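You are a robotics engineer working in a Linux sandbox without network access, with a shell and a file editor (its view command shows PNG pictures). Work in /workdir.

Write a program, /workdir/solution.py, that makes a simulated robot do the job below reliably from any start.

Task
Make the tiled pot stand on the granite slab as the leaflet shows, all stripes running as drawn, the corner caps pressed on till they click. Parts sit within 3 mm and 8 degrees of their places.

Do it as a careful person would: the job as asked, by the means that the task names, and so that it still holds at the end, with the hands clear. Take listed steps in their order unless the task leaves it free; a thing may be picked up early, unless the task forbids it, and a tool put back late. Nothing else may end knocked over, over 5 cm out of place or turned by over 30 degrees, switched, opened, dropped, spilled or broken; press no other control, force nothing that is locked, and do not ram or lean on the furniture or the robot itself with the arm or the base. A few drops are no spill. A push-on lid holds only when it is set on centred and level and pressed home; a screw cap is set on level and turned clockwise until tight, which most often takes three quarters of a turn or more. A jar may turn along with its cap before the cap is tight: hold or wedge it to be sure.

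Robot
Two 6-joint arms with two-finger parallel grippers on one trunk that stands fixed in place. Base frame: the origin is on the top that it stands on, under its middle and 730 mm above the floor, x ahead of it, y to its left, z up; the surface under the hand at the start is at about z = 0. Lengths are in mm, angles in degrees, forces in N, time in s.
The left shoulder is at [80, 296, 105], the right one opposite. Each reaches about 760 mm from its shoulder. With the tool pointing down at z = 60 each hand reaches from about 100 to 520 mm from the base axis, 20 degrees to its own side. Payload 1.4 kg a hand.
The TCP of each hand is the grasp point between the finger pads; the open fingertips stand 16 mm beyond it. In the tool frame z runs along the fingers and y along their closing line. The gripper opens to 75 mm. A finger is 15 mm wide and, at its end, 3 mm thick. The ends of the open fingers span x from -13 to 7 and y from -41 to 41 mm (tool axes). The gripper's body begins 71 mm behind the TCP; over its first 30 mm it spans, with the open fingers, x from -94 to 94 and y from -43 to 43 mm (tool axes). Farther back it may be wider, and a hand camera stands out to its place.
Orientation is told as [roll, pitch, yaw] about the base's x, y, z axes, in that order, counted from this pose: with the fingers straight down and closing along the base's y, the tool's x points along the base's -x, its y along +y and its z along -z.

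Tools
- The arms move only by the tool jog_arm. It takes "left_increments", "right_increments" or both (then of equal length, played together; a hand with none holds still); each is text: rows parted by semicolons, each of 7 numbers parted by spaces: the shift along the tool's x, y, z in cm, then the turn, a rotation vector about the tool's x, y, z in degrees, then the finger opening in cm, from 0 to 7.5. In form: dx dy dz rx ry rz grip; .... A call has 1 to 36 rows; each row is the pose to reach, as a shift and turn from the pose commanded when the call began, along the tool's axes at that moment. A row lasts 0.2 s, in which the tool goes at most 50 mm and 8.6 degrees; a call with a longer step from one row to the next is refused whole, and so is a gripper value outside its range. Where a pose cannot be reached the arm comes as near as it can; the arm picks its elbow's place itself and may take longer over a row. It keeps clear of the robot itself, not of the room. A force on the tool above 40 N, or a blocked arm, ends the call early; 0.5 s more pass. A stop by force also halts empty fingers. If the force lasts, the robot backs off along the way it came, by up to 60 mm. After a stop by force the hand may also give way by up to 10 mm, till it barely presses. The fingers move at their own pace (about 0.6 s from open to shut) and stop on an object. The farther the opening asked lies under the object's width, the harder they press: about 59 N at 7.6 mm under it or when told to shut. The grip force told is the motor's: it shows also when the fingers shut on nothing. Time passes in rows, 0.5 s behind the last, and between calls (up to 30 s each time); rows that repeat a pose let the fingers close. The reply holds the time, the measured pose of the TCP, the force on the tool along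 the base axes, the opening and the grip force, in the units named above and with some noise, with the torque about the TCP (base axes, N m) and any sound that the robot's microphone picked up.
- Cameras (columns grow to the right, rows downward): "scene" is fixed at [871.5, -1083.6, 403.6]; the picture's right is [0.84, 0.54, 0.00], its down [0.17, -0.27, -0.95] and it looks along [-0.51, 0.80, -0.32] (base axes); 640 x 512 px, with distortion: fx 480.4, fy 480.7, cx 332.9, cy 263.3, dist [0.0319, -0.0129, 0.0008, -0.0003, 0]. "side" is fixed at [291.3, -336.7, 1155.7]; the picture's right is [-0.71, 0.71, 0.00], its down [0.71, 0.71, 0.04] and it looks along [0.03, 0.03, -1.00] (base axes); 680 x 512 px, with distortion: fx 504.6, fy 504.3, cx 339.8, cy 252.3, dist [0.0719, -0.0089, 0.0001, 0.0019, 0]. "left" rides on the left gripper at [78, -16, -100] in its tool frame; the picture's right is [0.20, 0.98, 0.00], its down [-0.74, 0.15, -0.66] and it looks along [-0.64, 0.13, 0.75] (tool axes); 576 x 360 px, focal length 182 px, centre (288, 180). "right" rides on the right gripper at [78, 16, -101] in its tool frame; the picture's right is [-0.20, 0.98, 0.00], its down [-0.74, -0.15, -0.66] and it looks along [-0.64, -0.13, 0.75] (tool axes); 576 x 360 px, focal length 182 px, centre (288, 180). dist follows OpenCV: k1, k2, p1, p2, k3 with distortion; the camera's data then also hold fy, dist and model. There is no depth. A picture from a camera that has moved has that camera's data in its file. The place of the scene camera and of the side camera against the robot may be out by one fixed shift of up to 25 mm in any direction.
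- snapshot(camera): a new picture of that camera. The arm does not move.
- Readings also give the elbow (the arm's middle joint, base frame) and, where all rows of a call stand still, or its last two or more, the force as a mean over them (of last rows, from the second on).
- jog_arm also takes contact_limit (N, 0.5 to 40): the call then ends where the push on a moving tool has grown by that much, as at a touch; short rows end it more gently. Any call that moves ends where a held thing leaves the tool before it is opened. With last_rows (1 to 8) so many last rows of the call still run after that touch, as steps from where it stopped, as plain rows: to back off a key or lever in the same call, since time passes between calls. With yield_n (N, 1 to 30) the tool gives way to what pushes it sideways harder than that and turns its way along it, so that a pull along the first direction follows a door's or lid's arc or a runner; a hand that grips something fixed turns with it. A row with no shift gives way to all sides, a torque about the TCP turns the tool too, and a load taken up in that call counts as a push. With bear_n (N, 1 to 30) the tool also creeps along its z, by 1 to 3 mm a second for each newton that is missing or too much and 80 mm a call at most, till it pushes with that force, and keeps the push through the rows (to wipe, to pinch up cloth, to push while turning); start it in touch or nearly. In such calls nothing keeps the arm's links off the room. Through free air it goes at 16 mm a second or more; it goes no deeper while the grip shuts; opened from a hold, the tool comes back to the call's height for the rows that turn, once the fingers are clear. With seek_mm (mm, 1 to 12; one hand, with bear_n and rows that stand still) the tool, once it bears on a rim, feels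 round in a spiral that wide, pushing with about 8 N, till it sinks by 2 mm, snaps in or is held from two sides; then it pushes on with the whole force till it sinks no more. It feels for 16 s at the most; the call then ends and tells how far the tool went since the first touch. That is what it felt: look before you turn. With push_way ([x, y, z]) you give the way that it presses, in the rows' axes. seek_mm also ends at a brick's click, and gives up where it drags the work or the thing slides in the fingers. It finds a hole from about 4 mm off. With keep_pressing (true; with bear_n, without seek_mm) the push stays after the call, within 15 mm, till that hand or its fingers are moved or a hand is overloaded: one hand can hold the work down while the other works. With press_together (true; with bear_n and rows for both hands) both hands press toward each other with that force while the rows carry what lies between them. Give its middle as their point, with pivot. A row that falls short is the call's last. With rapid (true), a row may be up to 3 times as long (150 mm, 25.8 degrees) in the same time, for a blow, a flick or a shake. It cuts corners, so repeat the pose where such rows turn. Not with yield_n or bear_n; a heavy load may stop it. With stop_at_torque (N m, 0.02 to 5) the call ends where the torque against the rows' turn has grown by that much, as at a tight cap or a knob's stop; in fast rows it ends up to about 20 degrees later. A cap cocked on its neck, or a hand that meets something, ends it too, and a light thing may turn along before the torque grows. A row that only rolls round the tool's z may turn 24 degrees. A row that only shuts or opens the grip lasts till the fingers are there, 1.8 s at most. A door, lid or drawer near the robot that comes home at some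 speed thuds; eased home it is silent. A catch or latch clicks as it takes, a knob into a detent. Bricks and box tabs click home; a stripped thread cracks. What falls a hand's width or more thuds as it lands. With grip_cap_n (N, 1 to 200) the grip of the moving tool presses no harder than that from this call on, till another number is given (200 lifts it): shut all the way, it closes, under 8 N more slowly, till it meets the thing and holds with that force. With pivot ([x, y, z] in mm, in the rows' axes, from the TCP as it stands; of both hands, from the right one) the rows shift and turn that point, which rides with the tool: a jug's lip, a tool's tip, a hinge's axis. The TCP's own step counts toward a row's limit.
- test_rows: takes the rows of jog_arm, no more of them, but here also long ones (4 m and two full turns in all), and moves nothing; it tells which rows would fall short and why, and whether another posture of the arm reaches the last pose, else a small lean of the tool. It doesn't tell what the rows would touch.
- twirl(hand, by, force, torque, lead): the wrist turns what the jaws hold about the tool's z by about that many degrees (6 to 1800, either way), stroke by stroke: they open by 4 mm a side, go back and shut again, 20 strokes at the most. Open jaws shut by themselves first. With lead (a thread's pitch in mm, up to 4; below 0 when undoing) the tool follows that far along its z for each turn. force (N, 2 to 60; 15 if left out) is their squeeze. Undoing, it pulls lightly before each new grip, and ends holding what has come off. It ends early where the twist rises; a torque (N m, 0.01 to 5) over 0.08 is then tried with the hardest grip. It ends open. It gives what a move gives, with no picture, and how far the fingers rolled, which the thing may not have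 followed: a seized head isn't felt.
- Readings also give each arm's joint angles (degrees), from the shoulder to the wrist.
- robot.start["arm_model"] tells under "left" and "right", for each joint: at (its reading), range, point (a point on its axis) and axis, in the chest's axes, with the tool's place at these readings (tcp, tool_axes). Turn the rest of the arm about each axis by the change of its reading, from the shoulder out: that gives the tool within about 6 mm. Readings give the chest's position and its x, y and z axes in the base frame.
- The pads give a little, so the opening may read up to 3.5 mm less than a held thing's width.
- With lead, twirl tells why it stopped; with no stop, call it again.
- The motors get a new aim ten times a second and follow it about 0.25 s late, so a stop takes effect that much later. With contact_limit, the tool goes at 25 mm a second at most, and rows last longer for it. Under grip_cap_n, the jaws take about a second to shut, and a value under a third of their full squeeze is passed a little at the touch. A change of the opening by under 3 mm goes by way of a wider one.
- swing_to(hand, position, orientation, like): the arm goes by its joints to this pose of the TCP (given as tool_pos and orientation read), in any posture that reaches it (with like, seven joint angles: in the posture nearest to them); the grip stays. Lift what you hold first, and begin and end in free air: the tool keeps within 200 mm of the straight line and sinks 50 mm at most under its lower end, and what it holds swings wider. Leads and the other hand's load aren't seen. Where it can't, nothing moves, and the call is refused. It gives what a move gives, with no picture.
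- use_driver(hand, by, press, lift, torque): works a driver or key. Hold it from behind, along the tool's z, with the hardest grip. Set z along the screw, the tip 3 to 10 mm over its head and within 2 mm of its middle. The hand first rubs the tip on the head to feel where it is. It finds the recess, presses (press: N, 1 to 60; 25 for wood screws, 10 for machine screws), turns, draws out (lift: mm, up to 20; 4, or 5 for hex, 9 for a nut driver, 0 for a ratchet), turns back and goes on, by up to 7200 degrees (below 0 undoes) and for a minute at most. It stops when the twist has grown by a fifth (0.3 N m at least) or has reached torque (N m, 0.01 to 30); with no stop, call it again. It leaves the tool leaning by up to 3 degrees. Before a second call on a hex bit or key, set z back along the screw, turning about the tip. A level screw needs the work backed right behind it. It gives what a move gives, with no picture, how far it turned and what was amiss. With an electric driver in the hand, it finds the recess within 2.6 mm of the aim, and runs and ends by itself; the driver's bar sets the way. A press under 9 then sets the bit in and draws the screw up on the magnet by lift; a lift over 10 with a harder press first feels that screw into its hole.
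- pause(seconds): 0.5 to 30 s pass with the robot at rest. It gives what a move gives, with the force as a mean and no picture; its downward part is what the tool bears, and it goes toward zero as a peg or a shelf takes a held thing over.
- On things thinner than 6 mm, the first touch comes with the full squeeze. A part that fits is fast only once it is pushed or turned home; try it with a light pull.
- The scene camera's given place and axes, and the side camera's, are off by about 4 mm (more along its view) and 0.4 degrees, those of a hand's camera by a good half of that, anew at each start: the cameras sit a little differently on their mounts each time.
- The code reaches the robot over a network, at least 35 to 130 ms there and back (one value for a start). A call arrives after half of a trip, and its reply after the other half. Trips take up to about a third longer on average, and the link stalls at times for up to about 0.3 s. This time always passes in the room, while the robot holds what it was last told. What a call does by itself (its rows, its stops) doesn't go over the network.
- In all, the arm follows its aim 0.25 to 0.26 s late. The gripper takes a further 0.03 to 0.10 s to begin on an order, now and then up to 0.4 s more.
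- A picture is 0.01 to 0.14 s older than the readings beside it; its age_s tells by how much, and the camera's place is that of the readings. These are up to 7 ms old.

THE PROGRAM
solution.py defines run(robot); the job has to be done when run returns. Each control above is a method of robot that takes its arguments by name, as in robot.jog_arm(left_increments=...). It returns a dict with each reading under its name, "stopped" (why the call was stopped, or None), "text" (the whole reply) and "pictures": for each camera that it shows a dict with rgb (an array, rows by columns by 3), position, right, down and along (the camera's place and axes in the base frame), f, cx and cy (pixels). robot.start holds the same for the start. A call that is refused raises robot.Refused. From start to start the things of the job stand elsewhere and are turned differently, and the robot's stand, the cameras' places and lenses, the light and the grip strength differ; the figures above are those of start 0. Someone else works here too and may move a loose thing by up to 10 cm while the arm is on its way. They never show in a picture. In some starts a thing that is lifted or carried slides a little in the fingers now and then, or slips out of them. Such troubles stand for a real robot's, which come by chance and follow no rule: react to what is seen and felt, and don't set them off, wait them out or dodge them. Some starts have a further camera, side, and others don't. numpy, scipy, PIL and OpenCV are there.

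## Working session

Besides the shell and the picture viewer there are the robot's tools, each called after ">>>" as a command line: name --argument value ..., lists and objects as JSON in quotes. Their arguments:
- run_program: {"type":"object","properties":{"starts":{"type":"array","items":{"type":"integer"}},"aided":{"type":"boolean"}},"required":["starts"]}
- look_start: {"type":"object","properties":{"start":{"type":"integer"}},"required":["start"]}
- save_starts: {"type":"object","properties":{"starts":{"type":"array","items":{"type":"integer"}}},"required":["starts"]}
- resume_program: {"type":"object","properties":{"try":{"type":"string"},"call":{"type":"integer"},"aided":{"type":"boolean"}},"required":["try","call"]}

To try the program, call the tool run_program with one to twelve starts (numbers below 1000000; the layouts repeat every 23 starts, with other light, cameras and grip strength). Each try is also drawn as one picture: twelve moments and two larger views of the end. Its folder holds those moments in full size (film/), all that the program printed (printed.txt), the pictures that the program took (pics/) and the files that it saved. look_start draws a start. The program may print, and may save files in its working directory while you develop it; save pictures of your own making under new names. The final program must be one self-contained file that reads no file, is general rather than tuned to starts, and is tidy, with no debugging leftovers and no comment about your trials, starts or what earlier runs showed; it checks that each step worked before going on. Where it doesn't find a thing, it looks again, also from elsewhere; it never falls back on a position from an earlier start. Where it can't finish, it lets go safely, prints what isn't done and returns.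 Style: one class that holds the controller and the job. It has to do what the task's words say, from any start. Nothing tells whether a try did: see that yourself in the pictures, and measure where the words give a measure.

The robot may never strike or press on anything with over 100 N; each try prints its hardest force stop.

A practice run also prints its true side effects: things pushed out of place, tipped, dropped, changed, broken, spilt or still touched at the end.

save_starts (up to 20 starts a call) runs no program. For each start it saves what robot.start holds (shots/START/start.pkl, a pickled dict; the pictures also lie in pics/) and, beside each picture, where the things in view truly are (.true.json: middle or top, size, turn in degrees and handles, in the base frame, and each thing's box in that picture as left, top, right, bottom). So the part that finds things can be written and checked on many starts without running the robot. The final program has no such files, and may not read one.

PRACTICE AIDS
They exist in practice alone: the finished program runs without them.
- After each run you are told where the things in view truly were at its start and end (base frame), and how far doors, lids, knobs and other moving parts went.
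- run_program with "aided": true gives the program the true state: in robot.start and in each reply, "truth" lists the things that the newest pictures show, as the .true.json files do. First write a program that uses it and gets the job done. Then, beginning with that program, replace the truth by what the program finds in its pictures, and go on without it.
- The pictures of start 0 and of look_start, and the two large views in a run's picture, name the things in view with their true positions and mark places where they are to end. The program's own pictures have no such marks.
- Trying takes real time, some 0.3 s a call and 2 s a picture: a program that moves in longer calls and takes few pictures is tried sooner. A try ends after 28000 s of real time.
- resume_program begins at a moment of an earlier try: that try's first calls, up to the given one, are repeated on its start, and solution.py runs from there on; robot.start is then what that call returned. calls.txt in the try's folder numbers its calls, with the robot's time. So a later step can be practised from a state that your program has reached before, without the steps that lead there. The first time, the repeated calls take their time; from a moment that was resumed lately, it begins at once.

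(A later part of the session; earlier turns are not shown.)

```bash
cd /workdir/dev; wc -l src/*.py; cat src/a_head.py
```

```text
  494 src/a_head.py
  360 src/b_vision.py
  211 src/d_motion.py
  284 src/e_look.py
  163 src/f_plan.py
  397 src/g_work.py
    4 src/h_run.py
 1913 total
"""Assembles the tiled pot stand: corner caps, edge strips, centre tile, grey tiles, cream tiles.

Lengths are in mm, angles in degrees.  Poses are 4 x 4 matrices; a part's frame lies in the
middle of its underside, with x along its stripes or its length.
"""
import itertools
from contextlib import suppress
from functools import lru_cache
from types import SimpleNamespace as Record

import cv2
import numpy as np
from scipy.spatial.transform import Rotation

cv2.setNumThreads(1)

# ---------------------------------------------------------------------------- the kit
SLAB_HALF, SLAB_BOTTOM, SLAB_TOP, PIN_TOP = 102.0, 3.0, 16.0, 24.0
PITCH, RIDGE, BEVEL = 52.0, 5.6, 0.6
RIB = ((1.4, 0), (1.4, 2.9), (0, RIDGE))        # half of a rib's section, as (side, height)
BORDER, DOWEL, HOLE_RADIUS = 89.5, 50.0, 3.4
THICKNESS = 11.0
STEPS = ("cap", "strip", "centre", "grey", "cream")
NAMES = {"cap": "corner cap", "strip": "edge strip", "centre": "centre tile",
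         "grey": "grey tile", "cream": "cream tile"}
TILES = ("centre", "grey", "cream")
HALF = {"cap": (9.0, 9.0), "strip": (78.0, 9.0), "centre": (24.0, 24.0),
        "grey": (24.0, 24.0), "cream": (24.0, 24.0)}
# One quarter of the pattern as (x, y, direction); the rest follows by quarter turns.
QUARTER = {"cap": (BORDER, BORDER, 0), "strip": (0, BORDER, 0), "centre": (0, 0, 0),
           "grey": (0, PITCH, 0), "cream": (PITCH, PITCH, 0)}
# The tiles' bands from the middle outward, as (outer limit, brightness).
BANDS = {"centre": ((6.6, .45), (9.8, 1), (15.15, .45), (19.45, 1), (24, .45)),
         "grey": ((2.7, .35), (7.65, .5), (14.6, 1), (18.65, .5), (21.1, .8), (24, .5)),
         "cream": ((3.85, .55), (8.9, 1), (11, .8), (14.55, 1), (20.15, .65), (24, 1))}
TABLE_SHADE = 0.3
# Each kind's range of warmth and of brightness against the table.
COLOURS = {"cap": (0.15, 1, 0.6, 9), "strip": (0.05, 0.5, 0.5, 1.6), "centre": (0, 0.5, 1.2, 9),
           "grey": (-0.12, 0.12, 1.2, 9), "cream": (-0.05, 0.25, 1.4, 9)}
LEAFLET_HALF, LEAFLET_LENGTH, LEAFLET_LEAN, WALL_GAP = 210.0, 297.0, 60.0, 145.0

# ---------------------------------------------------------------------------- the robot
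SIDES = {"left": 1, "right": -1}
JOINT_MIN = np.array([-148, -88, 16, -88, 2, -118.0])
JOINT_MAX = np.array([173, 118, 175, 88, 178, 118.0])
FRICTION = np.array([0.25, 0.65, 0.6, 0.55, 0.55, 0.38])     # lag of a sliding joint
# An arm's model: joint offsets, sag, shift and turn of its foot, shift and turn of its camera.
MODEL = np.array([0.0] * 6 + [0, 0.3, 0.6, 0.45, -0.43, 0] + [0, 0, 0, 0, -0.6, 0] + [0] * 6)
MODEL_SPREAD = np.array([1.5, 1.5, 2, 3, 3, 2, 0.01, 0.15, 0.6, 0.3, 0.2, 0.01,
                         12, 8, 5, 0.5, 0.6, 0.3, 0.7, 0.7, 0.7, 0.3, 0.3, 0.3])
FOLDED = np.array([35, -10, 105, 84, 90, 0.0])
PARKED = np.array([12, -16, 62, 80, 90, 0.0])     # with the hand high above the other's way
OPEN = 75.0
CARRY_HEIGHT = 48.0
EASY_REACH, FULL_REACH = 490.0, 830.0           # from a shoulder to a part
RUN_UP = 11.0                                   # from the fingertips to a part that they shove
PATIENCE = 24                                   # steps without a part put in its place
TILTS = (0, 12, -12, 22, -24, 31, -33, 39)      # of the fingers about their closing line
DEPTH = {"cap": 7.0, "strip": 6.5, "centre": 5.8, "grey": 5.8, "cream": 5.3}     # of the grip
TIP, TIP_BACK, TIP_FRONT = 16.0, -6.0, 4.5     # the corners with which a finger first touches
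FOCUS, MIDDLE, PICTURE = 181.8, np.array([287.5, 179.5]), (360, 576)
# A finger's sections from tip to root as (z, x of its back, x of its front, thickness).
FINGER = ((14, -6.5, 5.7, 2.8), (-13, -27.3, 5.7, 7.7), (-47, -49, 5.7, 22), (-66, -63, 10, 24))
# Balls (x, y, z, radius) that cover upper arm, forearm, wrist and gripper in their frames.
BALLS = tuple(np.array(balls, float) for balls in (
    [(0, 0, z, 48) for z in (0, 66, 132, 198, 264)],
    [(-30, 0, 25, 45)] + [(-60, 0, z, 40) for z in (65, 110, 155, 200)],
    [(0, 0, 0, 44), (0, 0, 74, 42)],
    [(-44, 0, -125, 38), (35, 0, -118, 22), (80, 0, -106, 24)]
    + [(x, y, -84, 26) for x in (-12, -70) for y in (-24, 24)]))
# The left gripper and an arm's foot with the room that the robot keeps round them.
GUARDED = np.array([(-44, 0, -125, 38), (35, -8, -118, 22), (76, -16, -128, 24)]
                   + [(x, y, -77, 26) for x in (-12, -68) for y in (-43, 0, 43)], float)
FOOT = np.array([41, 112, 35.0])
# Balls that cover the mast and the arms' feet.
TRUNK = np.array([(0, 0, 25, 52), (0, 0, 70, 46)] + [(-z / 4, 0, 110 + z, 42) for z in range(0, 500, 40)]
                 + [(60, y, z, 44) for y in (300, -300) for z in (10, 55)], float)

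# Colour channels in which an edge is brighter on a known side.
LIGHT, BRASS, ANY = np.full(3, 1 / 3), np.array([0.55, 0, -0.85]), np.zeros(3)


# ---------------------------------------------------------------------------- geometry
def shift(x=0.0, y=0.0, z=0.0):
    pose = np.eye(4)
    pose[:3, 3] = x, y, z
    return pose


def spin(axis, angle):
    """Turn (or array of turns) about coordinate axis 0, 1 or 2."""
    angle = np.radians(angle)
    pose = np.zeros(np.shape(angle) + (4, 4))
    i, j = (axis + 1) % 3, (axis + 2) % 3
    pose[..., axis, axis] = pose[..., 3, 3] = 1
    pose[..., i, i] = pose[..., j, j] = np.cos(angle)
    pose[..., j, i] = np.sin(angle)
    pose[..., i, j] = -pose[..., j, i]
    return pose


def flat(x, y, yaw, z=0.0):
    return shift(x, y, z) @ spin(2, yaw)


def heading(pose):
    return np.degrees(np.arctan2(pose[..., 1, 0], pose[..., 0, 0]))


def lean(pose):
    return np.degrees(np.arccos(np.clip(pose[2, 2], -1, 1)))


def levelled(pose, z):
    return flat(pose[0, 3], pose[1, 3], heading(pose), z)


def from_vector(vector):
    """Pose from a shift and a rotation vector."""
    pose = shift(*vector[:3])
    pose[:3, :3] = cv2.Rodrigues(np.radians(np.array(vector[3:6], float)))[0]
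    return pose


def to_vector(pose):
    turn = Rotation.from_matrix(pose[..., :3, :3]).as_rotvec(degrees=True)
    return np.concatenate([pose[..., :3, 3], turn], axis=-1)


def inverse(pose):
    return np.linalg.inv(pose)


def carry(pose, points):
    """Points of a frame (or of an array of frames) in its parent's coordinates."""
    return points @ np.swapaxes(pose[..., :3, :3], -1, -2) + pose[..., None, :3, 3]


def length(vectors):
    return np.sqrt(np.sum(np.square(vectors), axis=-1))


def wrap(angle, period=360.0):
    return (angle + period / 2) % period - period / 2


def box_distance(points, pose, half):
    """Signed distance of points from a box that stands on the xy plane of its frame."""
    out = np.abs(carry(inverse(pose), points) - (0, 0, half[2])) - half
    return length(np.maximum(out, 0)) + np.minimum(out.max(axis=-1), 0)


def segment_distance(points, start, end):
    along = end - start
    part = np.clip(np.sum((points - start) * along, -1) / np.sum(along * along, -1), 0, 1)
    return length(points - start - part[..., None] * along)


def leaflet_distance(points, leaflet):
    """Signed distance from the leaning leaflet and the wall behind it.

    The leaflet's frame lies in the middle of its foot, with x toward the wall.
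    """
    x, y, z = np.moveaxis(carry(inverse(leaflet), points), -1, 0)
    slope = np.radians(LEAFLET_LEAN)
    front = z * np.cos(slope) - x * np.sin(slope)
    beside = np.maximum(np.abs(y) - LEAFLET_HALF, z - LEAFLET_LENGTH * np.sin(slope))
    return np.minimum(np.maximum(front, beside), WALL_GAP - x)


def half_size(kind):
    return np.array([*HALF[kind], THICKNESS / 2])


def outline(kind):
    """Points round the underside of a part."""
    x, y = HALF[kind]
    return np.array([(a, b, 0) for a in np.linspace(-x, x, 2 + int(x // 16)) for b in (-y, 0, y)])


def overlap(first, second):
    """Whether two parts claim the same piece of table."""
    return any(box_distance(carry(a.pose, 0.8 * outline(a.kind) + (0, 0, THICKNESS / 2)), b.pose,
                            half_size(b.kind)).min() < 0
               for a, b in ((first, second), (second, first)))


def loose_part(kind, pose, sharpness=0.6):
    """A part that is not yet known to be in its place, and how sharply it has been seen."""
    return Record(kind=kind, pose=pose, sharpness=sharpness, nudges=0)


def width(kind):
    return 2 * HALF[kind][1]


# ---------------------------------------------------------------------------- kinematics
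def links(side, q):
    """Frames of upper arm, forearm, wrist and tool for joint angles q, from the shoulder."""
    q = np.moveaxis(np.asarray(q, float), -1, 0)
    upper = spin(2, -side * q[0]) @ shift(x=20) @ spin(1, q[1])
    fore = upper @ shift(z=264) @ spin(1, q[2])
    wrist = fore @ shift(x=-60, z=245) @ spin(1, q[3])
    tool = (wrist @ shift(z=74) @ spin(0, side * (90 - q[4])) @ spin(2, -side * q[5])
            @ shift(x=44, z=166.3))
    return upper, fore, wrist, tool


def to_polar(q):
    """Joint angles with the three pitch joints told as wrist radius, height and pitch."""
    upper, fore = np.radians(q[..., 1]), np.radians(q[..., 1] + q[..., 2])
    polar = np.array(q, float)
    polar[..., 1] = 264 * np.sin(upper) + 245 * np.sin(fore) - 60 * np.cos(fore)
    polar[..., 2] = 264 * np.cos(upper) + 245 * np.cos(fore) + 60 * np.sin(fore)
    polar[..., 3] = q[..., 1:4].sum(axis=-1)
    return polar


def from_polar(polar):
    """The inverse of to_polar; not a number where the wrist is out of reach."""
    radius, height, fore = polar[..., 1], polar[..., 2], np.hypot(60, 245)
    cosine = (radius ** 2 + height ** 2 - 264 ** 2 - fore ** 2) / (2 * 264 * fore)
    bend = np.arccos(np.where(np.abs(cosine) <= 1, cosine, np.nan))
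    q = np.array(polar, float)
    q[..., 1] = np.degrees(np.arctan2(radius, height)
                           - np.arctan2(fore * np.sin(bend), 264 + fore * np.cos(bend)))
    q[..., 2] = np.degrees(bend + np.arctan2(60, 245))
    q[..., 3] = polar[..., 3] - q[..., 1] - q[..., 2]
    return q


def solve_joints(side, tool):
    """Joint angles for a tool pose that is told from the shoulder."""
    hub = (tool @ shift(x=-44, z=-166.3))[..., :3, 3]
    azimuth = np.degrees(np.arctan2(hub[..., 1], hub[..., 0]))
    axes = spin(2, -azimuth) @ tool
    pitch = np.arctan2(axes[..., 0, 2], axes[..., 2, 2]) % (2 * np.pi)
    return from_polar(np.stack([
        -side * azimuth, length(hub[..., :2]) - 20 - 74 * np.sin(pitch),
        hub[..., 2] - 74 * np.cos(pitch), np.degrees(pitch),
        90 + side * np.degrees(np.arcsin(np.clip(axes[..., 1, 2], -1, 1))),
        -side * np.degrees(np.arctan2(axes[..., 1, 0], axes[..., 1, 1]))], axis=-1))


def joint_room(q):
    """Degrees to the nearest joint limit; negative where out of range or reach."""
    return np.nan_to_num(np.minimum(q - JOINT_MIN, JOINT_MAX - q).min(axis=-1), nan=-99)


def joint_errors(q, model):
    """What the joints truly stand beyond their readings: offsets and sag under weight."""
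    pitch = np.radians(np.cumsum(q[..., 1:4], axis=-1))
    wrist = np.sin(pitch[..., 2])
    fore = np.sin(pitch[..., 1] - 0.24) + 0.3 * wrist
    sag = np.stack([0 * wrist, 1.3 * np.sin(pitch[..., 0]) + fore, fore, wrist,
                    np.cos(np.radians(q[..., 4])) * np.cos(pitch[..., 2]), 0 * wrist], axis=-1)
    return model[:6] + model[6:12] * sag


def camera_mount(side):
    axes = np.array([[0.2029 * side, -0.7385, -0.6429], [0.9792, 0.1531 * side, 0.1332 * side],
                     [0.0, -0.6566, 0.7543]])
    mount = shift(78.14, -16.25 * side, -100.66)
    mount[:3, :3] = Rotation.from_matrix(axes).as_matrix()
    return mount


def shoulder(side):
    return shift(60, 300 * side, 105)


def reached(arm, q):
    """Where the links of an arm truly are when its joints read q."""
    return [arm.base @ frame for frame in links(arm.side, q + joint_errors(q, arm.model))]


def tool_pose(arm, q):
    return reached(arm, q)[3]


def joints_for(arm, pose):
    """The readings at which the tool truly has this pose."""
    true = solve_joints(arm.side, inverse(arm.base) @ pose)
    return true - joint_errors(true - joint_errors(true, arm.model), arm.model)


def set_model(arm, model):
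    arm.model = model
    arm.base = shoulder(arm.side) @ from_vector(model[12:18])
    arm.mount = shift(z=TIP) @ from_vector(model[18:24]) @ shift(z=-TIP) @ arm.finger_mount


def lookout_postures():
    """An even spread of postures from which a hand camera overlooks the table."""
    low, high = (-125, 190, 170, 130, 65, -112), (100, 480, 330, 190, 115, 112)
    postures = from_polar(np.random.default_rng(0).uniform(low, high, (5500, 6)))
    tips = shoulder(1) @ links(1, postures)[3] @ shift(z=TIP)
    return postures[(joint_room(postures) > 3) & (tips[:, 2, 3] > 85)]


def finger_corners(opening):
    """Corners in the tool frame, by finger, section and corner."""
    return np.array([[[(x, sign * (opening / 2 + y), z) for x in (back, front) for y in (0, thick)]
                      for z, back, front, thick in FINGER] for sign in (1, -1)])


def arm_balls(arm, q):
    """Centres and radii of the balls that cover an arm but for its fingers."""
    balls = [part.copy() for part in BALLS]
    balls[3][1:3, 1] = -arm.side * np.array([8, 16])
    centres = [carry(frame, part[:, :3]) for frame, part in zip(reached(arm, q), balls)]
    return np.concatenate(centres, axis=-2), np.concatenate(balls)[:, 3]


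def guard_room(side, q, opening):
    """How far a hand stays from its own upper arm and from the arms' feet."""
    upper, _, _, tool = links(side, q)
    tips = finger_corners(opening).reshape(-1, 3)
    centres = carry(tool, np.vstack([GUARDED[:, :3] * (1, side, 1), tips]))
    gaps = [segment_distance(centres, *np.moveaxis(carry(upper, BALLS[0][[0, -1], :3]), -2, 0)[..., None, :]) - 42]
    gaps += [box_distance(centres, shift(0, y, -105), FOOT) for y in (0, -600 * side)]
    return (np.min(gaps, axis=0) - np.r_[GUARDED[:, 3], np.zeros(len(tips))]).min(axis=-1)


def paced(side, path, step, turn):
    """Picks rows from a dense joint path so that the tool starts and stops softly."""
    tools = links(side, path)[3]
    moves = to_vector(inverse(tools[:-1]) @ tools[1:])
    effort = np.maximum(length(moves[:, :3]) / step, length(moves[:, 3:]) / turn) + 1e-9
    effort = np.r_[0, np.cumsum(effort)]
    speed = np.ones(int(effort[-1] + 3))
    speed[[1, -2]], speed[[0, -1]] = 0.7, 0.3
    marks = np.cumsum(speed) / speed.sum() * effort[-1]
    return np.stack([np.interp(marks, effort, joint) for joint in path.T], axis=1)


def between(corners, count=16):
    """A dense path of straight legs through the given corners."""
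    legs = [np.linspace(a, b, count, endpoint=False) for a, b in zip(corners, corners[1:])]
    return np.concatenate(legs + [[corners[-1]]])


def finger_skin(opening):
    """Points that lie densely on the fingers' long edges, in the tool frame."""
    corners = finger_corners(opening)
    edges = [np.linspace(corners[:, k], corners[:, k + 1], 5) for k in range(len(FINGER) - 1)]
    return np.reshape(edges, (-1, 3))


def symmetries(kind):
    """The turns that leave a part looking the same."""
    return spin(2, np.arange(0.0, 360, {"cap": 20, "centre": 90}.get(kind, 180)))


@lru_cache(None)
def grasps(kind):
    """The ways to hold a part: the tool's poses in its frame, and what each one costs."""
    poses, costs = [], []
    yaws = range(0, 360, {"cap": 20, "strip": 180}.get(kind, 90))
    for yaw, tilt, along in itertools.product(yaws, TILTS, (0, 28, -28, 62, -62)):
        if along and kind != "strip":
            continue
        tool = spin(2, yaw) @ spin(1, 180 - tilt)
        anchor = np.clip((TIP_BACK + TIP_FRONT) / 2 + tilt / 7.5, TIP_BACK, TIP_FRONT)
        tips = carry(tool, np.array([(x, 0, TIP) for x in (anchor, TIP_BACK, TIP_FRONT)]))
        height = THICKNESS - DEPTH[kind] - 0.045 * abs(tilt) - tips[:, 2].min()
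        poses.append(shift(along - tips[0, 0], -tips[0, 1], height) @ tool)
        costs.append((tilt / 22) ** 2 + (along / 30) ** 2)
    return np.array(poses), np.array(costs)


@lru_cache(None)
def pokes():
    """The ways to set the shut fingertips on the middle of a part, and what each one costs."""
    tilts = np.outer((20, 35, 46, 53, 58, 62), (1, -1)).ravel()
    ways = list(itertools.product(range(0, 360, 15), (0, *tilts)))
    poses = [shift(z=THICKNESS + FINGER[0][3] * abs(np.sin(np.radians(tilt))))
             @ spin(2, yaw) @ spin(0, tilt) @ spin(1, 180) @ shift(z=-TIP) for yaw, tilt in ways]
    return np.array(poses), np.array([(tilt / 15) ** 2 for _, tilt in ways])


# ---------------------------------------------------------------------------- pictures
def project(points):
    """Pixels of points in camera coordinates; points behind it land far outside."""
    depth = points[..., 2:]
    return np.where(depth > 5, points[..., :2] / np.maximum(depth, 5) * FOCUS + MIDDLE, -1e3)


def sample(image, pixels):
    pixels = np.clip(pixels, -1e3, 2e3).astype(np.float32)
    grid = pixels.reshape(len(pixels), -1, 2)
    values = cv2.remap(np.asarray(image, np.float32), grid, None, cv2.INTER_LINEAR)
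    return values.reshape(pixels.shape[:-1] + image.shape[2:])


def fill_hull(mask, pixels, value):
    hull = cv2.convexHull(np.clip(pixels, -3e3, 3e3).astype(np.float32))
    cv2.fillConvexPoly(mask, np.round(hull).astype(np.int32), value)


def straight_edge(start, end, dark_side, channel=LIGHT, spacing=3.0):
    """Samples of an edge, one per row: point, tangent, way to its dark side, channel."""
    start, end = np.array(start, float), np.array(end, float)
    count = max(2, int(length(end - start) / spacing) + 1)
    rest = np.r_[(end - start) / length(end - start), dark_side, channel]
    return np.c_[np.linspace(start, end, count), np.tile(rest, (count, 1))]


def round_edge(centre, radius, angles, outward, channel):
    way = np.c_[np.cos(angles), np.sin(angles), 0 * angles]
    return np.c_[centre + radius * way, np.cross((0, 0, 1), way), outward * way,
                 np.tile(channel, (len(angles), 1))]


def moved_edges(pose, edges):
    turn = pose[:3, :3].T
    return np.c_[carry(pose, edges[:, :3]), edges[:, 3:6] @ turn, edges[:, 6:9] @ turn,
                 edges[:, 9:]]


def hidden(eye, points, pose, half):
    """Which points a box hides from the eye."""
    local = inverse(pose @ shift(z=THICKNESS / 2))
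    start = carry(local, eye[None])
    ray = carry(local, points) - start
    ray[np.abs(ray) < 1e-9] = 1e-9
    near, far = (-half - start) / ray, (half - start) / ray
    enter, leave = np.minimum(near, far).max(axis=1), np.maximum(near, far).min(axis=1)
    return (enter < leave) & (enter < 1) & (leave > 0)


def find_edges(view, pose, edges, reach):
    """Looks across each edge sample for the true edge, up to reach pixels away.

    Returns the samples that can be seen, the pixels found, their normals and whether found.
    """
    points = carry(pose, edges[:, :3])
    pixels = project(points)
    seen = sample(view.clear, pixels) > 0.99
    if not seen.any():
        return edges[seen], pixels[seen], pixels[seen], seen[seen]
    edges, points, pixels = edges[seen], points[seen], pixels[seen]
    tangent = project(points + 0.1 * edges[:, 3:6] @ pose[:3, :3].T) - pixels
    tangent /= length(tangent)[:, None] + 1e-12
    normal = tangent[:, ::-1] * (-1, 1)
    dark = project(points + 0.1 * edges[:, 6:9] @ pose[:3, :3].T) - pixels
    normal *= np.where(np.sum(dark * normal, 1) < 0, -1, 1)[:, None]
    offsets = np.arange(-reach - 1, reach + 1.01, 0.5)
    track = pixels[:, None] + normal[:, None] * offsets[:, None]
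    tracks = track[:, None] + np.array([-0.8, 0, 0.8])[:, None, None] * tangent[:, None, None]
    profile = sample(view.image, tracks).mean(axis=1)
    step = profile[:, :-3] - profile[:, 3:]
    offsets = offsets[:-3] + 0.75
    grey = step.mean(axis=2)
    unsigned = np.sqrt(grey ** 2 + 2 * np.sum((step - grey[..., None]) ** 2, axis=2))
    strength = np.where(edges[:, 9:12].any(axis=1)[:, None],
                        np.einsum("nkc,nc->nk", step, edges[:, 9:12]), unsigned)
    peak = (strength[:, 1:-1] >= strength[:, :-2]) & (strength[:, 1:-1] > strength[:, 2:])
    rating = peak * strength[:, 1:-1] / (1 + (offsets[1:-1] / reach) ** 2)
    best, rows = rating.argmax(axis=1) + 1, np.arange(len(edges))
    before, top, after = (strength[rows, best + k] for k in (-1, 0, 1))
    fine = np.clip(0.5 * (after - before) / np.maximum(2 * top - before - after, 1e-6), -1, 1)
    found = (rating.max(axis=1) > 0) & (top > 4)
    return edges, pixels + normal * (offsets[best] + 0.5 * fine)[:, None], normal, found


def fit_pose(view, prior, samples, spread, reaches=(5, 3, 2, 1.5), start=None):
    """Refines a thing's pose in the camera's frame so that its edges meet the picture's.

    spread is how far the pose may change, along and about the thing's own axes.  Blur moves
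    all edges alike toward their dark side; that swell is found along with the pose.
    """
    stiffness = np.diag(1 / np.square(np.r_[spread, 0.1]))
    pose, swell = prior if start is None else start, 0.0
    for reach in reaches:
        edges, pixels, normal, found = find_edges(view, pose, samples, reach)
        if found.sum() < 6:
            return Record(pose=prior, count=0, share=0.0)
        points, pixels, normal = edges[found, :3], pixels[found], normal[found]
        for scale in (reach / 2, reach / 3, reach / 4):
            seen = carry(pose, points)
            miss = np.sum((project(seen) - pixels) * normal, axis=1) + swell
            slope = np.c_[normal, -np.sum(normal * seen[:, :2], 1) / seen[:, 2]]
            slope = slope * FOCUS / seen[:, 2:] @ pose[:3, :3]
            jacobian = np.c_[slope, np.radians(np.cross(points, slope)), np.ones(len(miss))]
            weighted = jacobian.T / (1 + (miss / scale) ** 2) / 0.5 ** 2
            information = weighted @ jacobian + stiffness
            pull = weighted @ miss + stiffness @ np.r_[to_vector(inverse(prior) @ pose), swell]
            change = -np.linalg.solve(information, pull)
            pose, swell = pose @ from_vector(change), swell + change[6]
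    found[found] = np.abs(miss) < 0.8
    view.swell = swell  #dbg
    return Record(pose=pose, count=found.sum(), share=found.mean(), edges=edges, met=found,
                  information=information[:6, :6])
```

```bash
cd /workdir/dev; cat src/b_vision.py
```

```text
def hand_mask(mount, opening):
    """1 where the camera sees past its own gripper."""
    mask = np.zeros(PICTURE, np.uint8)
    mask[3:-3, 3:-3] = 1
    fingers = project(carry(inverse(mount), finger_corners(opening)))
    for finger in fingers:
        for section in range(len(FINGER) - 1):
            fill_hull(mask, finger[section:section + 2].reshape(-1, 2), 0)
    body = [(x, y, z) for x in (-92, 12) for y in (-45, 45) for z in (-62, -100)]
    fill_hull(mask, project(carry(inverse(mount), np.array(body, float))), 0)
    return cv2.erode(mask, np.ones((5, 5), np.uint8))


def finger_edges(opening):
    """The fingers' outline as their own camera sees it, in the tool frame."""
    edges = []
    for sign, finger in zip((1, -1), finger_corners(opening)):
        for start, end, dark in ((finger[0, 3], finger[1, 3], (0, -sign, 0)),
                                 (finger[1, 3], finger[2, 3], (0, -sign, 0)),
                                 (finger[0, 2], finger[0, 3], (0, 0, -1)),
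                                 (finger[0, 2], finger[0, 0], (0, sign, 0)),
                                 (finger[0, 0], finger[1, 0], (0, sign, 0))):
            trim = 0.2 * (end - start)
            edges.append(straight_edge(start + trim, end - trim, dark, spacing=2))
    return np.vstack(edges)


def quarters(eye):
    """The four quarter turns, each with the eye as it is seen from the turned frame."""
    return [(turn, turn[:3, :3].T @ eye) for turn in spin(2, np.arange(4) * 90.0)]


def slab_edges(eye, ribs=True):
    """The slab's rim and the sides of its ribs as they show to an eye in its frame."""
    edges = []
    for turn, (_, ahead, above) in quarters(eye):
        y, z = ((SLAB_HALF, SLAB_BOTTOM + BEVEL / 2) if ahead > SLAB_HALF
                else (SLAB_HALF - BEVEL, SLAB_TOP))
        lines = [straight_edge((-94, y, z), (94, y, z), (0, 1, 0), LIGHT, 5)]
        for rib, cell in itertools.product((-1.5, -0.5, 0.5, 1.5), (-1, 0, 1)) if ribs else ():
            slant = (rib * PITCH - ahead) / (above - SLAB_TOP)
            y, z = np.add((rib * PITCH, SLAB_TOP), max(RIB, key=lambda at: at[0] + slant * at[1]))
            lines.append(straight_edge((cell * PITCH - 18, y, z), (cell * PITCH + 18, y, z),
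                                       (0, -1, 0), LIGHT, 6))
        edges.append(moved_edges(turn, np.vstack(lines)))
    return np.vstack(edges)


def part_edges(kind, eye, foot=False, inlaid=False):
    """A part's outline and stripes as they show to an eye in its frame.

    On the table its foot shows too; inlaid, a tile is brighter than the joints round it.
    """
    if kind == "cap":
        radius, toward = HALF[kind][0], np.arctan2(eye[1], eye[0])
        half = np.linspace(-1.35, 1.35, 14)
        sides = [straight_edge(radius * way + (0, 0, 2), radius * way + (0, 0, THICKNESS - 2),
                               way, BRASS, 2)
                 for way in np.outer((1, -1), (-np.sin(toward), np.cos(toward), 0))]
        return np.vstack([round_edge((0, 0, THICKNESS), radius, toward + np.pi + half, 1, BRASS),
                          round_edge((0, 0, THICKNESS), radius + BEVEL, toward + half, 1, ANY),
                          round_edge((0, 0, 0), radius, toward + half, 1, BRASS), *sides])
    edges, bands, top = [], BANDS.get(kind, ()), THICKNESS - BEVEL / 2
    for index, (turn, (_, ahead, _)) in enumerate(quarters(eye)):
        along, out = HALF[kind][::-1] if index % 2 else HALF[kind]
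        side = (ahead - out) * THICKNESS * FOCUS / length(eye) ** 2       # its breadth in pixels
        lines = [straight_edge((2 - along, out, z), (along - 2, out, z), (0, 1, 0),
                               LIGHT if inlaid and bands else ANY, 1.5 if along < 10 else 4)
                 for z, shows in ((top, not 0 < side < 2.5), (0, foot and side > 0)) if shows]
        for (limit, inner), (_, outer) in zip(bands, bands[1:]):
            if abs(inner - outer) > 0.25 and (kind == "centre" or index % 2 == 0):
                half = (limit if kind == "centre" else along) - 2
                lines.append(straight_edge((-half, limit, THICKNESS), (half, limit, THICKNESS),
                                           (0, np.sign(inner - outer), 0), LIGHT, 4))
        if kind == "strip" and index % 2 == 0:
            lines.append(round_edge((DOWEL, 0, top), HOLE_RADIUS, np.arange(18) * np.pi / 9, -1, ANY))
        edges += [moved_edges(turn, line) for line in lines]
    return np.vstack(edges)


def unhidden(eye, edges, parts):
    """Which edge samples none of these parts hides or crowds."""
    seen = np.ones(len(edges), bool)
    for part in parts:
        seen &= ~hidden(eye, edges[:, :3], part.pose, half_size(part.kind) + 1)
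    return seen


def top_view(view, height, scale, span):
    """The picture laid out on a level plane round the camera.

    Returns the image, where it is valid, and the plane's point at its first pixel.
    """
    corner = view.camera[:2, 3] - span
    steps = np.arange(0, 2 * span, scale)
    x, y = np.meshgrid(corner[0] + steps, corner[1] + steps)
    pixels = project(carry(inverse(view.camera), np.stack([x, y, 0 * x + height], axis=-1)))
    return sample(view.image, pixels), sample(view.clear, pixels) > 0.99, corner


def best_matches(image, patterns, floor, spacing, most):
    """Peaks of the correlation with any (pattern, mask), as (score, column, row, index)."""
    size = len(patterns[0][0])
    scores = np.nan_to_num([cv2.matchTemplate(image, pattern, cv2.TM_CCOEFF_NORMED, mask=mask)
                            for pattern, mask in patterns], posinf=0, neginf=0)
    score = scores.max(axis=0)
    peaks = (score >= cv2.dilate(score, np.ones((spacing, spacing), np.uint8))) & (score > floor)
    found = [(score[row, column], column + size / 2 - 0.5, row + size / 2 - 0.5,
              scores[:, row, column].argmax()) for row, column in zip(*np.nonzero(peaks))]
    return sorted(found, reverse=True)[:most]


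def turned_grid(half, scale, yaw):
    """x and y, in a turned frame, of the pixels of a square pattern."""
    steps = np.arange(-half, half + 0.01, scale, dtype=np.float32)
    x, y = np.meshgrid(steps, steps)
    cosine, sine = np.float32(np.cos(np.radians(yaw))), np.float32(np.sin(np.radians(yaw)))
    return x * cosine + y * sine, y * cosine - x * sine


def fit_slab(view, guess, placed, spread, reaches=(5, 3, 2, 1.5)):
    """Refines the slab's pose by its own edges and those of the parts placed on it.

    The fit is sound if the edges meet the picture's in both directions, at the rim and inside.
    """
    eye = (inverse(guess) @ view.camera)[:3, 3]
    groups = [(None, slab_edges(eye))] + [
        (part, moved_edges(part.pose, part_edges(part.kind, carry(inverse(part.pose), eye[None])[0], inlaid=True)))
        for part in placed if part.kind != "cap"]
    blockers = list(placed)
    if view.held is not None:
        blockers.append(Record(kind=view.held.kind, pose=inverse(guess) @ view.tool @ view.held.pose))
    edges = np.vstack([edges[unhidden(eye, edges, [part for part in blockers if part is not owner])]
                       for owner, edges in groups])
    fit = fit_pose(view, inverse(view.camera) @ guess, edges, spread, reaches)
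    fit.sound = fit.count > 50
    if fit.sound:
        group = 2 * (np.abs(fit.edges[:, :2]).max(axis=1) > SLAB_HALF - 1) + (
            np.abs(fit.edges[:, 3]) > 0.7)
        fit.groups = [(int(np.sum(group == k)), round(float(fit.met[group == k].mean()), 2)) for k in range(4) if np.any(group == k)]  #dbg
        fit.sound = all(fit.met[group == k].mean() > 0.5 for k in range(4) if np.sum(group == k) > 9)
    return fit


def find_slab(view, placed=(), yaws=np.arange(0, 90, 7.5), least=120):
    """Finds the slab anywhere in a picture, from a rough place of the camera."""
    scale = 5.0
    top, valid, corner = top_view(view, SLAB_TOP, scale, 620)
    grey = top.mean(axis=2)
    grey[~valid] = np.median(grey[valid])
    patterns = []
    for yaw in yaws:
        x, y = turned_grid(150, scale, yaw)
        points = np.stack([x, y, 0 * x + SLAB_TOP + 1], axis=-1)
        bright = np.maximum(np.abs(x), np.abs(y)) < SLAB_HALF
        for part in placed:
            if part.kind == "strip":
                bright &= box_distance(points, part.pose, half_size("strip")) > 0
        patterns.append((np.float32(bright), None))
    fits, spread = [], (30, 30, 25, 4, 4, 10)
    for _, column, row, index in best_matches(grey, patterns, 0.4, 15, 3):
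        guess = flat(*(corner + scale * np.array([column, row])), yaws[index])
        pose = inverse(view.camera) @ guess
        rim = fit_pose(view, pose, slab_edges(inverse(pose)[:3, 3], ribs=False), spread,
                       (14, 10, 6, 4))
        fits += [fit_slab(view, start, placed, spread, (8, 6, 4, 3, 2, 1.5))
                 for start in (guess, view.camera @ rim.pose)]
    fits = [fit for fit in fits if fit.count > least and fit.share > (0.65 if placed else 0.8)
            and lean(view.camera @ fit.pose) < 10]
    return max(fits, key=lambda fit: fit.count, default=None)


def find_leaflet(views, slab):
    """The leaflet's frame, from its bright foot of known width on the dark table."""
    scale, yaws = 5.0, np.arange(-70, 70.1, 2.0)
    x, y = np.meshgrid(np.arange(0, 1100, scale), np.arange(-850, 850, scale))
    ground = np.stack([x, y, 0 * x], axis=-1)
    weight = np.full(x.shape, 1e-3)
    total = 0.5 * weight
    for view in views:
        seen = carry(inverse(view.camera), ground)
        pixels = project(seen)
        near = (sample(view.clear, pixels) > 0.99) * (300 / length(seen)) ** 4
        shade = sample(view.image, pixels).mean(axis=2) / view.table
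        total += near * np.clip(2 * (shade - 1.25), 0, 1)
        weight += near
    bright = np.float32(total / weight)
    bright[box_distance(ground, slab, np.full(3, SLAB_HALF + 10)) <= 0] = 0
    scores = []
    for yaw in yaws:
        depth, side = turned_grid(340, scale, yaw)
        side = np.abs(side) - LEAFLET_HALF
        areas = ((1, (side < 0) & (depth > 0) & (depth < 35)),
                 (-1, (side < 60) & (depth < 0) & (depth > -35)),
                 (-0.4, (side > 0) & (side < 40) & (depth > 0) & (depth < 25)),
                 (-0.6, (side > 20) & (side < 100) & (depth > 0) & (depth < 120)))
        kernel = sum(sign * area / area.sum() for sign, area in areas)
        scores.append(cv2.filter2D(bright, -1, np.float32(kernel)))
    far = np.maximum(length(ground - slab[:3, 3]) - 350, 0)
    scores = (np.array(scores) - far / 1500) * (x > 250)
    index, row, column = np.unravel_index(scores.argmax(), scores.shape)
    debug("leaflet", x[row, column], y[row, column], yaws[index], float(scores.max()), float((scores * (np.hypot(x - x[row, column], y - y[row, column]) > 150)).max()))  #dbg
    return flat(x[row, column], y[row, column], yaws[index]) if scores.max() > 0.3 else None


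@lru_cache(None)
def appearance(kind, yaw, scale, blur):
    """A part on the table as seen from above, with each pixel's distance outside it."""
    half = np.ceil((1.2 * max(HALF[kind]) + 7) / scale) * scale
    x, y = np.abs(turned_grid(half, scale / 2, yaw))
    out = (np.hypot(x, y) - HALF[kind][0] if kind == "cap"
           else np.maximum(x - HALF[kind][0], y - HALF[kind][1]))
    image = np.float32(out < 0)
    if kind in BANDS:
        limits, shades = np.transpose(BANDS[kind] + ((np.inf, TABLE_SHADE),))
        across = np.where((out > 0) | (kind == "centre"), np.maximum(x, y), y)
        image = np.float32(shades[np.searchsorted(limits, across)])
    return cv2.GaussianBlur(image, (0, 0), 2 * blur / scale)[::2, ::2].copy(), out[::2, ::2]


def stand_out(view, kind, colours):
    """The colour feature in which a kind of part differs most from the table."""
    red, green, blue = np.moveaxis(colours / view.tint / view.table, -1, 0)
    if kind == "cap":
        return np.float32(np.clip((red + green) / 2 - 1.4 * blue, 0, 0.6))
    if kind == "strip":
        return np.float32(np.clip((red - green) / (red + green + 0.3) - 0.01, 0, 0.11))
    return np.float32(np.minimum((red + green + blue) / 3, 5))


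def resemblance(view, kind, pose, strict=False):
    """How well the picture shows a part of this kind at a pose in the camera's frame, 0 to 1.

    A strict judgement wants nearly all of the part in view, and in its usual colour.
    """
    whole = 0.85 if strict else 0.4
    blur = round(max(1, 1.1 * length(pose[:3, 3]) / FOCUS))
    pattern, out = appearance(kind, 0, 1.5, blur)
    steps = 1.5 * (np.arange(len(out)) - len(out) // 2)
    x, y = np.meshgrid(steps, steps)
    upper, lower = (project(carry(pose, np.stack([x, y, 0 * x + z], axis=-1)))
                    for z in (THICKNESS, 0))
    colours, clear = sample(view.image, upper), sample(view.clear, upper) > 0.99
    inside, ring = clear & (out < -2), clear & (out > 3) & (out < 9)
    if inside.sum() < whole * np.sum(out < -2) or not ring.any():
        return 0.0
    value = stand_out(view, kind, colours)
    red, green, blue = colours[inside].mean(axis=0) / view.tint / view.table
    view.colour = (float((red - blue) / (red + blue)), float(green))  #dbg
    low, high, dark, bright = COLOURS[kind]
    if strict and not (low < (red - blue) / (red + blue + 1e-6) < high and dark < green < bright):
        return 0.0
    if kind in BANDS:
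        shading = np.linalg.qr(np.c_[x[inside], y[inside], np.ones(inside.sum())])[0]
        seen, drawn = (one[inside] - shading @ (one[inside] @ shading) for one in (value, pattern))
        return seen @ drawn / (length(seen) * length(drawn) + 1e-9)
    limit = max(np.median(value[inside]) / 2, 0.2 if kind == "cap" else 0.015)
    beside = np.minimum(value, stand_out(view, kind, sample(view.image, lower))) < limit
    ends = [beside[ring & (sign * x > HALF[kind][0])] for sign in (1, -1)]
    free = min(np.mean(zone) if len(zone) else 1 - whole / 2 for zone in [beside[ring]] + ends)
    return np.mean(value[inside] > limit) * min(1, 0.3 + free)


def match_holes(view, pose, slack):
    """A strip's pose in the camera's frame, moved so that its holes meet the picture's; or None."""
    along = np.arange(-86.0, 87)
    lines = np.stack(np.broadcast_arrays(along[:, None], (0, 6, -6), THICKNESS), axis=-1)
    pixels = project(carry(pose, lines))
    middle, *sides = np.moveaxis(sample(view.image, pixels), 1, 0)
    contrast = np.min([length(middle - side) / (length(side) + 5) for side in sides], axis=0)
    contrast *= (sample(view.clear, pixels) > 0.99).all(axis=1)
    contrast = np.minimum(contrast, 0.4)
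    plain, holes = np.convolve(contrast, np.ones(7) / 7, "same"), {}
    for place in (DOWEL, -DOWEL):
        peak = np.argmax(plain * (np.abs(along - place) < slack))
        if plain[peak] > 0.14:
            holes[place] = np.average(along, weights=contrast ** 2 * (np.abs(along - along[peak]) < 7))
    if not holes:
        return None
    top = pose @ shift(x=np.mean([seen - place for place, seen in holes.items()]), z=THICKNESS)
    if len(holes) == 2:
        top[:3, 3] *= 2 * DOWEL / (holes[DOWEL] - holes[-DOWEL])
    return top @ shift(z=-THICKNESS)


def fit_part(view, kind, guess, spread, reaches=(5, 3, 2, 1.5), others=(), strict=False,
             pivot=np.eye(4)):
    """Refines a part's world pose; the result tells how well the picture bears it out.

    spread counts along and about the axes of the pivot, a pose in the part's frame.
    """
    edges = part_edges(kind, (inverse(guess) @ view.camera)[:3, 3], guess[2, 3] < 8, bool(others))
    edges = edges[unhidden(view.camera[:3, 3], moved_edges(guess, edges), others)]
    edges, prior = moved_edges(inverse(pivot), edges), inverse(view.camera) @ guess @ pivot
    start, holed = prior, True
    if kind == "strip":
        start = fit_pose(view, prior, edges, np.multiply(spread, (0.01, 1, 0.01, 0.01, 0.01, 1)),
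                         reaches).pose
        matched = match_holes(view, start @ inverse(pivot), 5 * spread[0])
        holed = matched is not None
        start, reaches = matched @ pivot if holed else start, (4, 3, 2, 1.5)
    fit = fit_pose(view, prior, edges, spread, reaches, start)
    pose = fit.pose @ inverse(pivot)
    part = loose_part(kind, view.camera @ pose, FOCUS / length(pose[:3, 3]))
    part.share, part.likeness = fit.share, holed * resemblance(view, kind, pose, strict)
    return part


def find_parts(view, span, stray=None):
    """The parts that lie on the table within span of the camera.

    With stray, the parts of that kind that lie any way up on or against the slab instead.
    """
    found, height = [], SLAB_TOP + RIDGE if stray else 0.0
    spread = (6, 6, 8, 6, 6, 6) if stray else (6, 6, 1.5, 0.3, 0.3, 6)
    for kinds, scale, step in ((TILES, 2.5, 10), (("cap",), 2.5, 180), (("strip",), 3.5, 4)):
        if stray and stray not in kinds:
            continue
        top, valid, corner = top_view(view, height + THICKNESS, scale, span)
        image = stand_out(view, kinds[0], top)
        image[~valid] = kinds is TILES
        image += 0.01 * np.random.default_rng(0).standard_normal(image.shape, np.float32)
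        choices = [(kind, yaw) for kind in ([stray] if stray else kinds)
                   for yaw in range(0, 90 if kind == "centre" else 180, step)]
        border = 12 if "strip" in kinds else 0 if stray in TILES else None
        patterns = [(pattern, None if border is None else np.float32(out < border))
                    for kind, yaw in choices for pattern, out in [appearance(kind, yaw, scale, 2)]]
        for _, column, row, index in best_matches(image, patterns, 0.5, int(25 / scale), 30):
            kind, yaw = choices[index]
            guess = flat(*(corner + scale * np.array([column, row])), yaw, height)
            if kind in ("grey", "cream") and not stray:
                trials = [(kind, guess @ spin(2, turn)) for kind in TILES[1:] for turn in (0, 90)]
                kind, guess = max(trials, key=lambda trial: resemblance(
                    view, trial[0], inverse(view.camera) @ trial[1], strict=True))
            part = fit_part(view, kind, guess, spread, (6, 4, 2.5, 1.5)[not stray:], strict=not stray)
            part.colour = getattr(view, "colour", None)  #dbg
            if part.likeness > 0.72 and part.share > 0.45:
                found.append(part)
    return found


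def along_ray(view, pose, height):
    """The pose, moved to this height along the ray on which the view shows it."""
    ray = (pose @ shift(z=THICKNESS / 2) - view.camera)[:3, 3]
    return shift(*ray * (height - pose[2, 3]) / ray[2]) @ pose


def sharpness(arm, postures, points):
    """Pixels to the mm with which each posture's camera would show each point."""
    mask, sharp = hand_mask(arm.mount, arm.opening), []
    for first in range(0, len(postures), 200):
        cameras = tool_pose(arm, postures[first:first + 200]) @ arm.mount
        seen = carry(inverse(cameras), points)
        distance = length(seen)
        rise = np.maximum(cameras[:, 2, 3:] - points[:, 2], 0) / distance
        clear = sample(mask, project(seen)) > 0.99
        sharp.append(np.float32(clear * FOCUS * np.sqrt(rise) / distance))
    return np.vstack(sharp)
```

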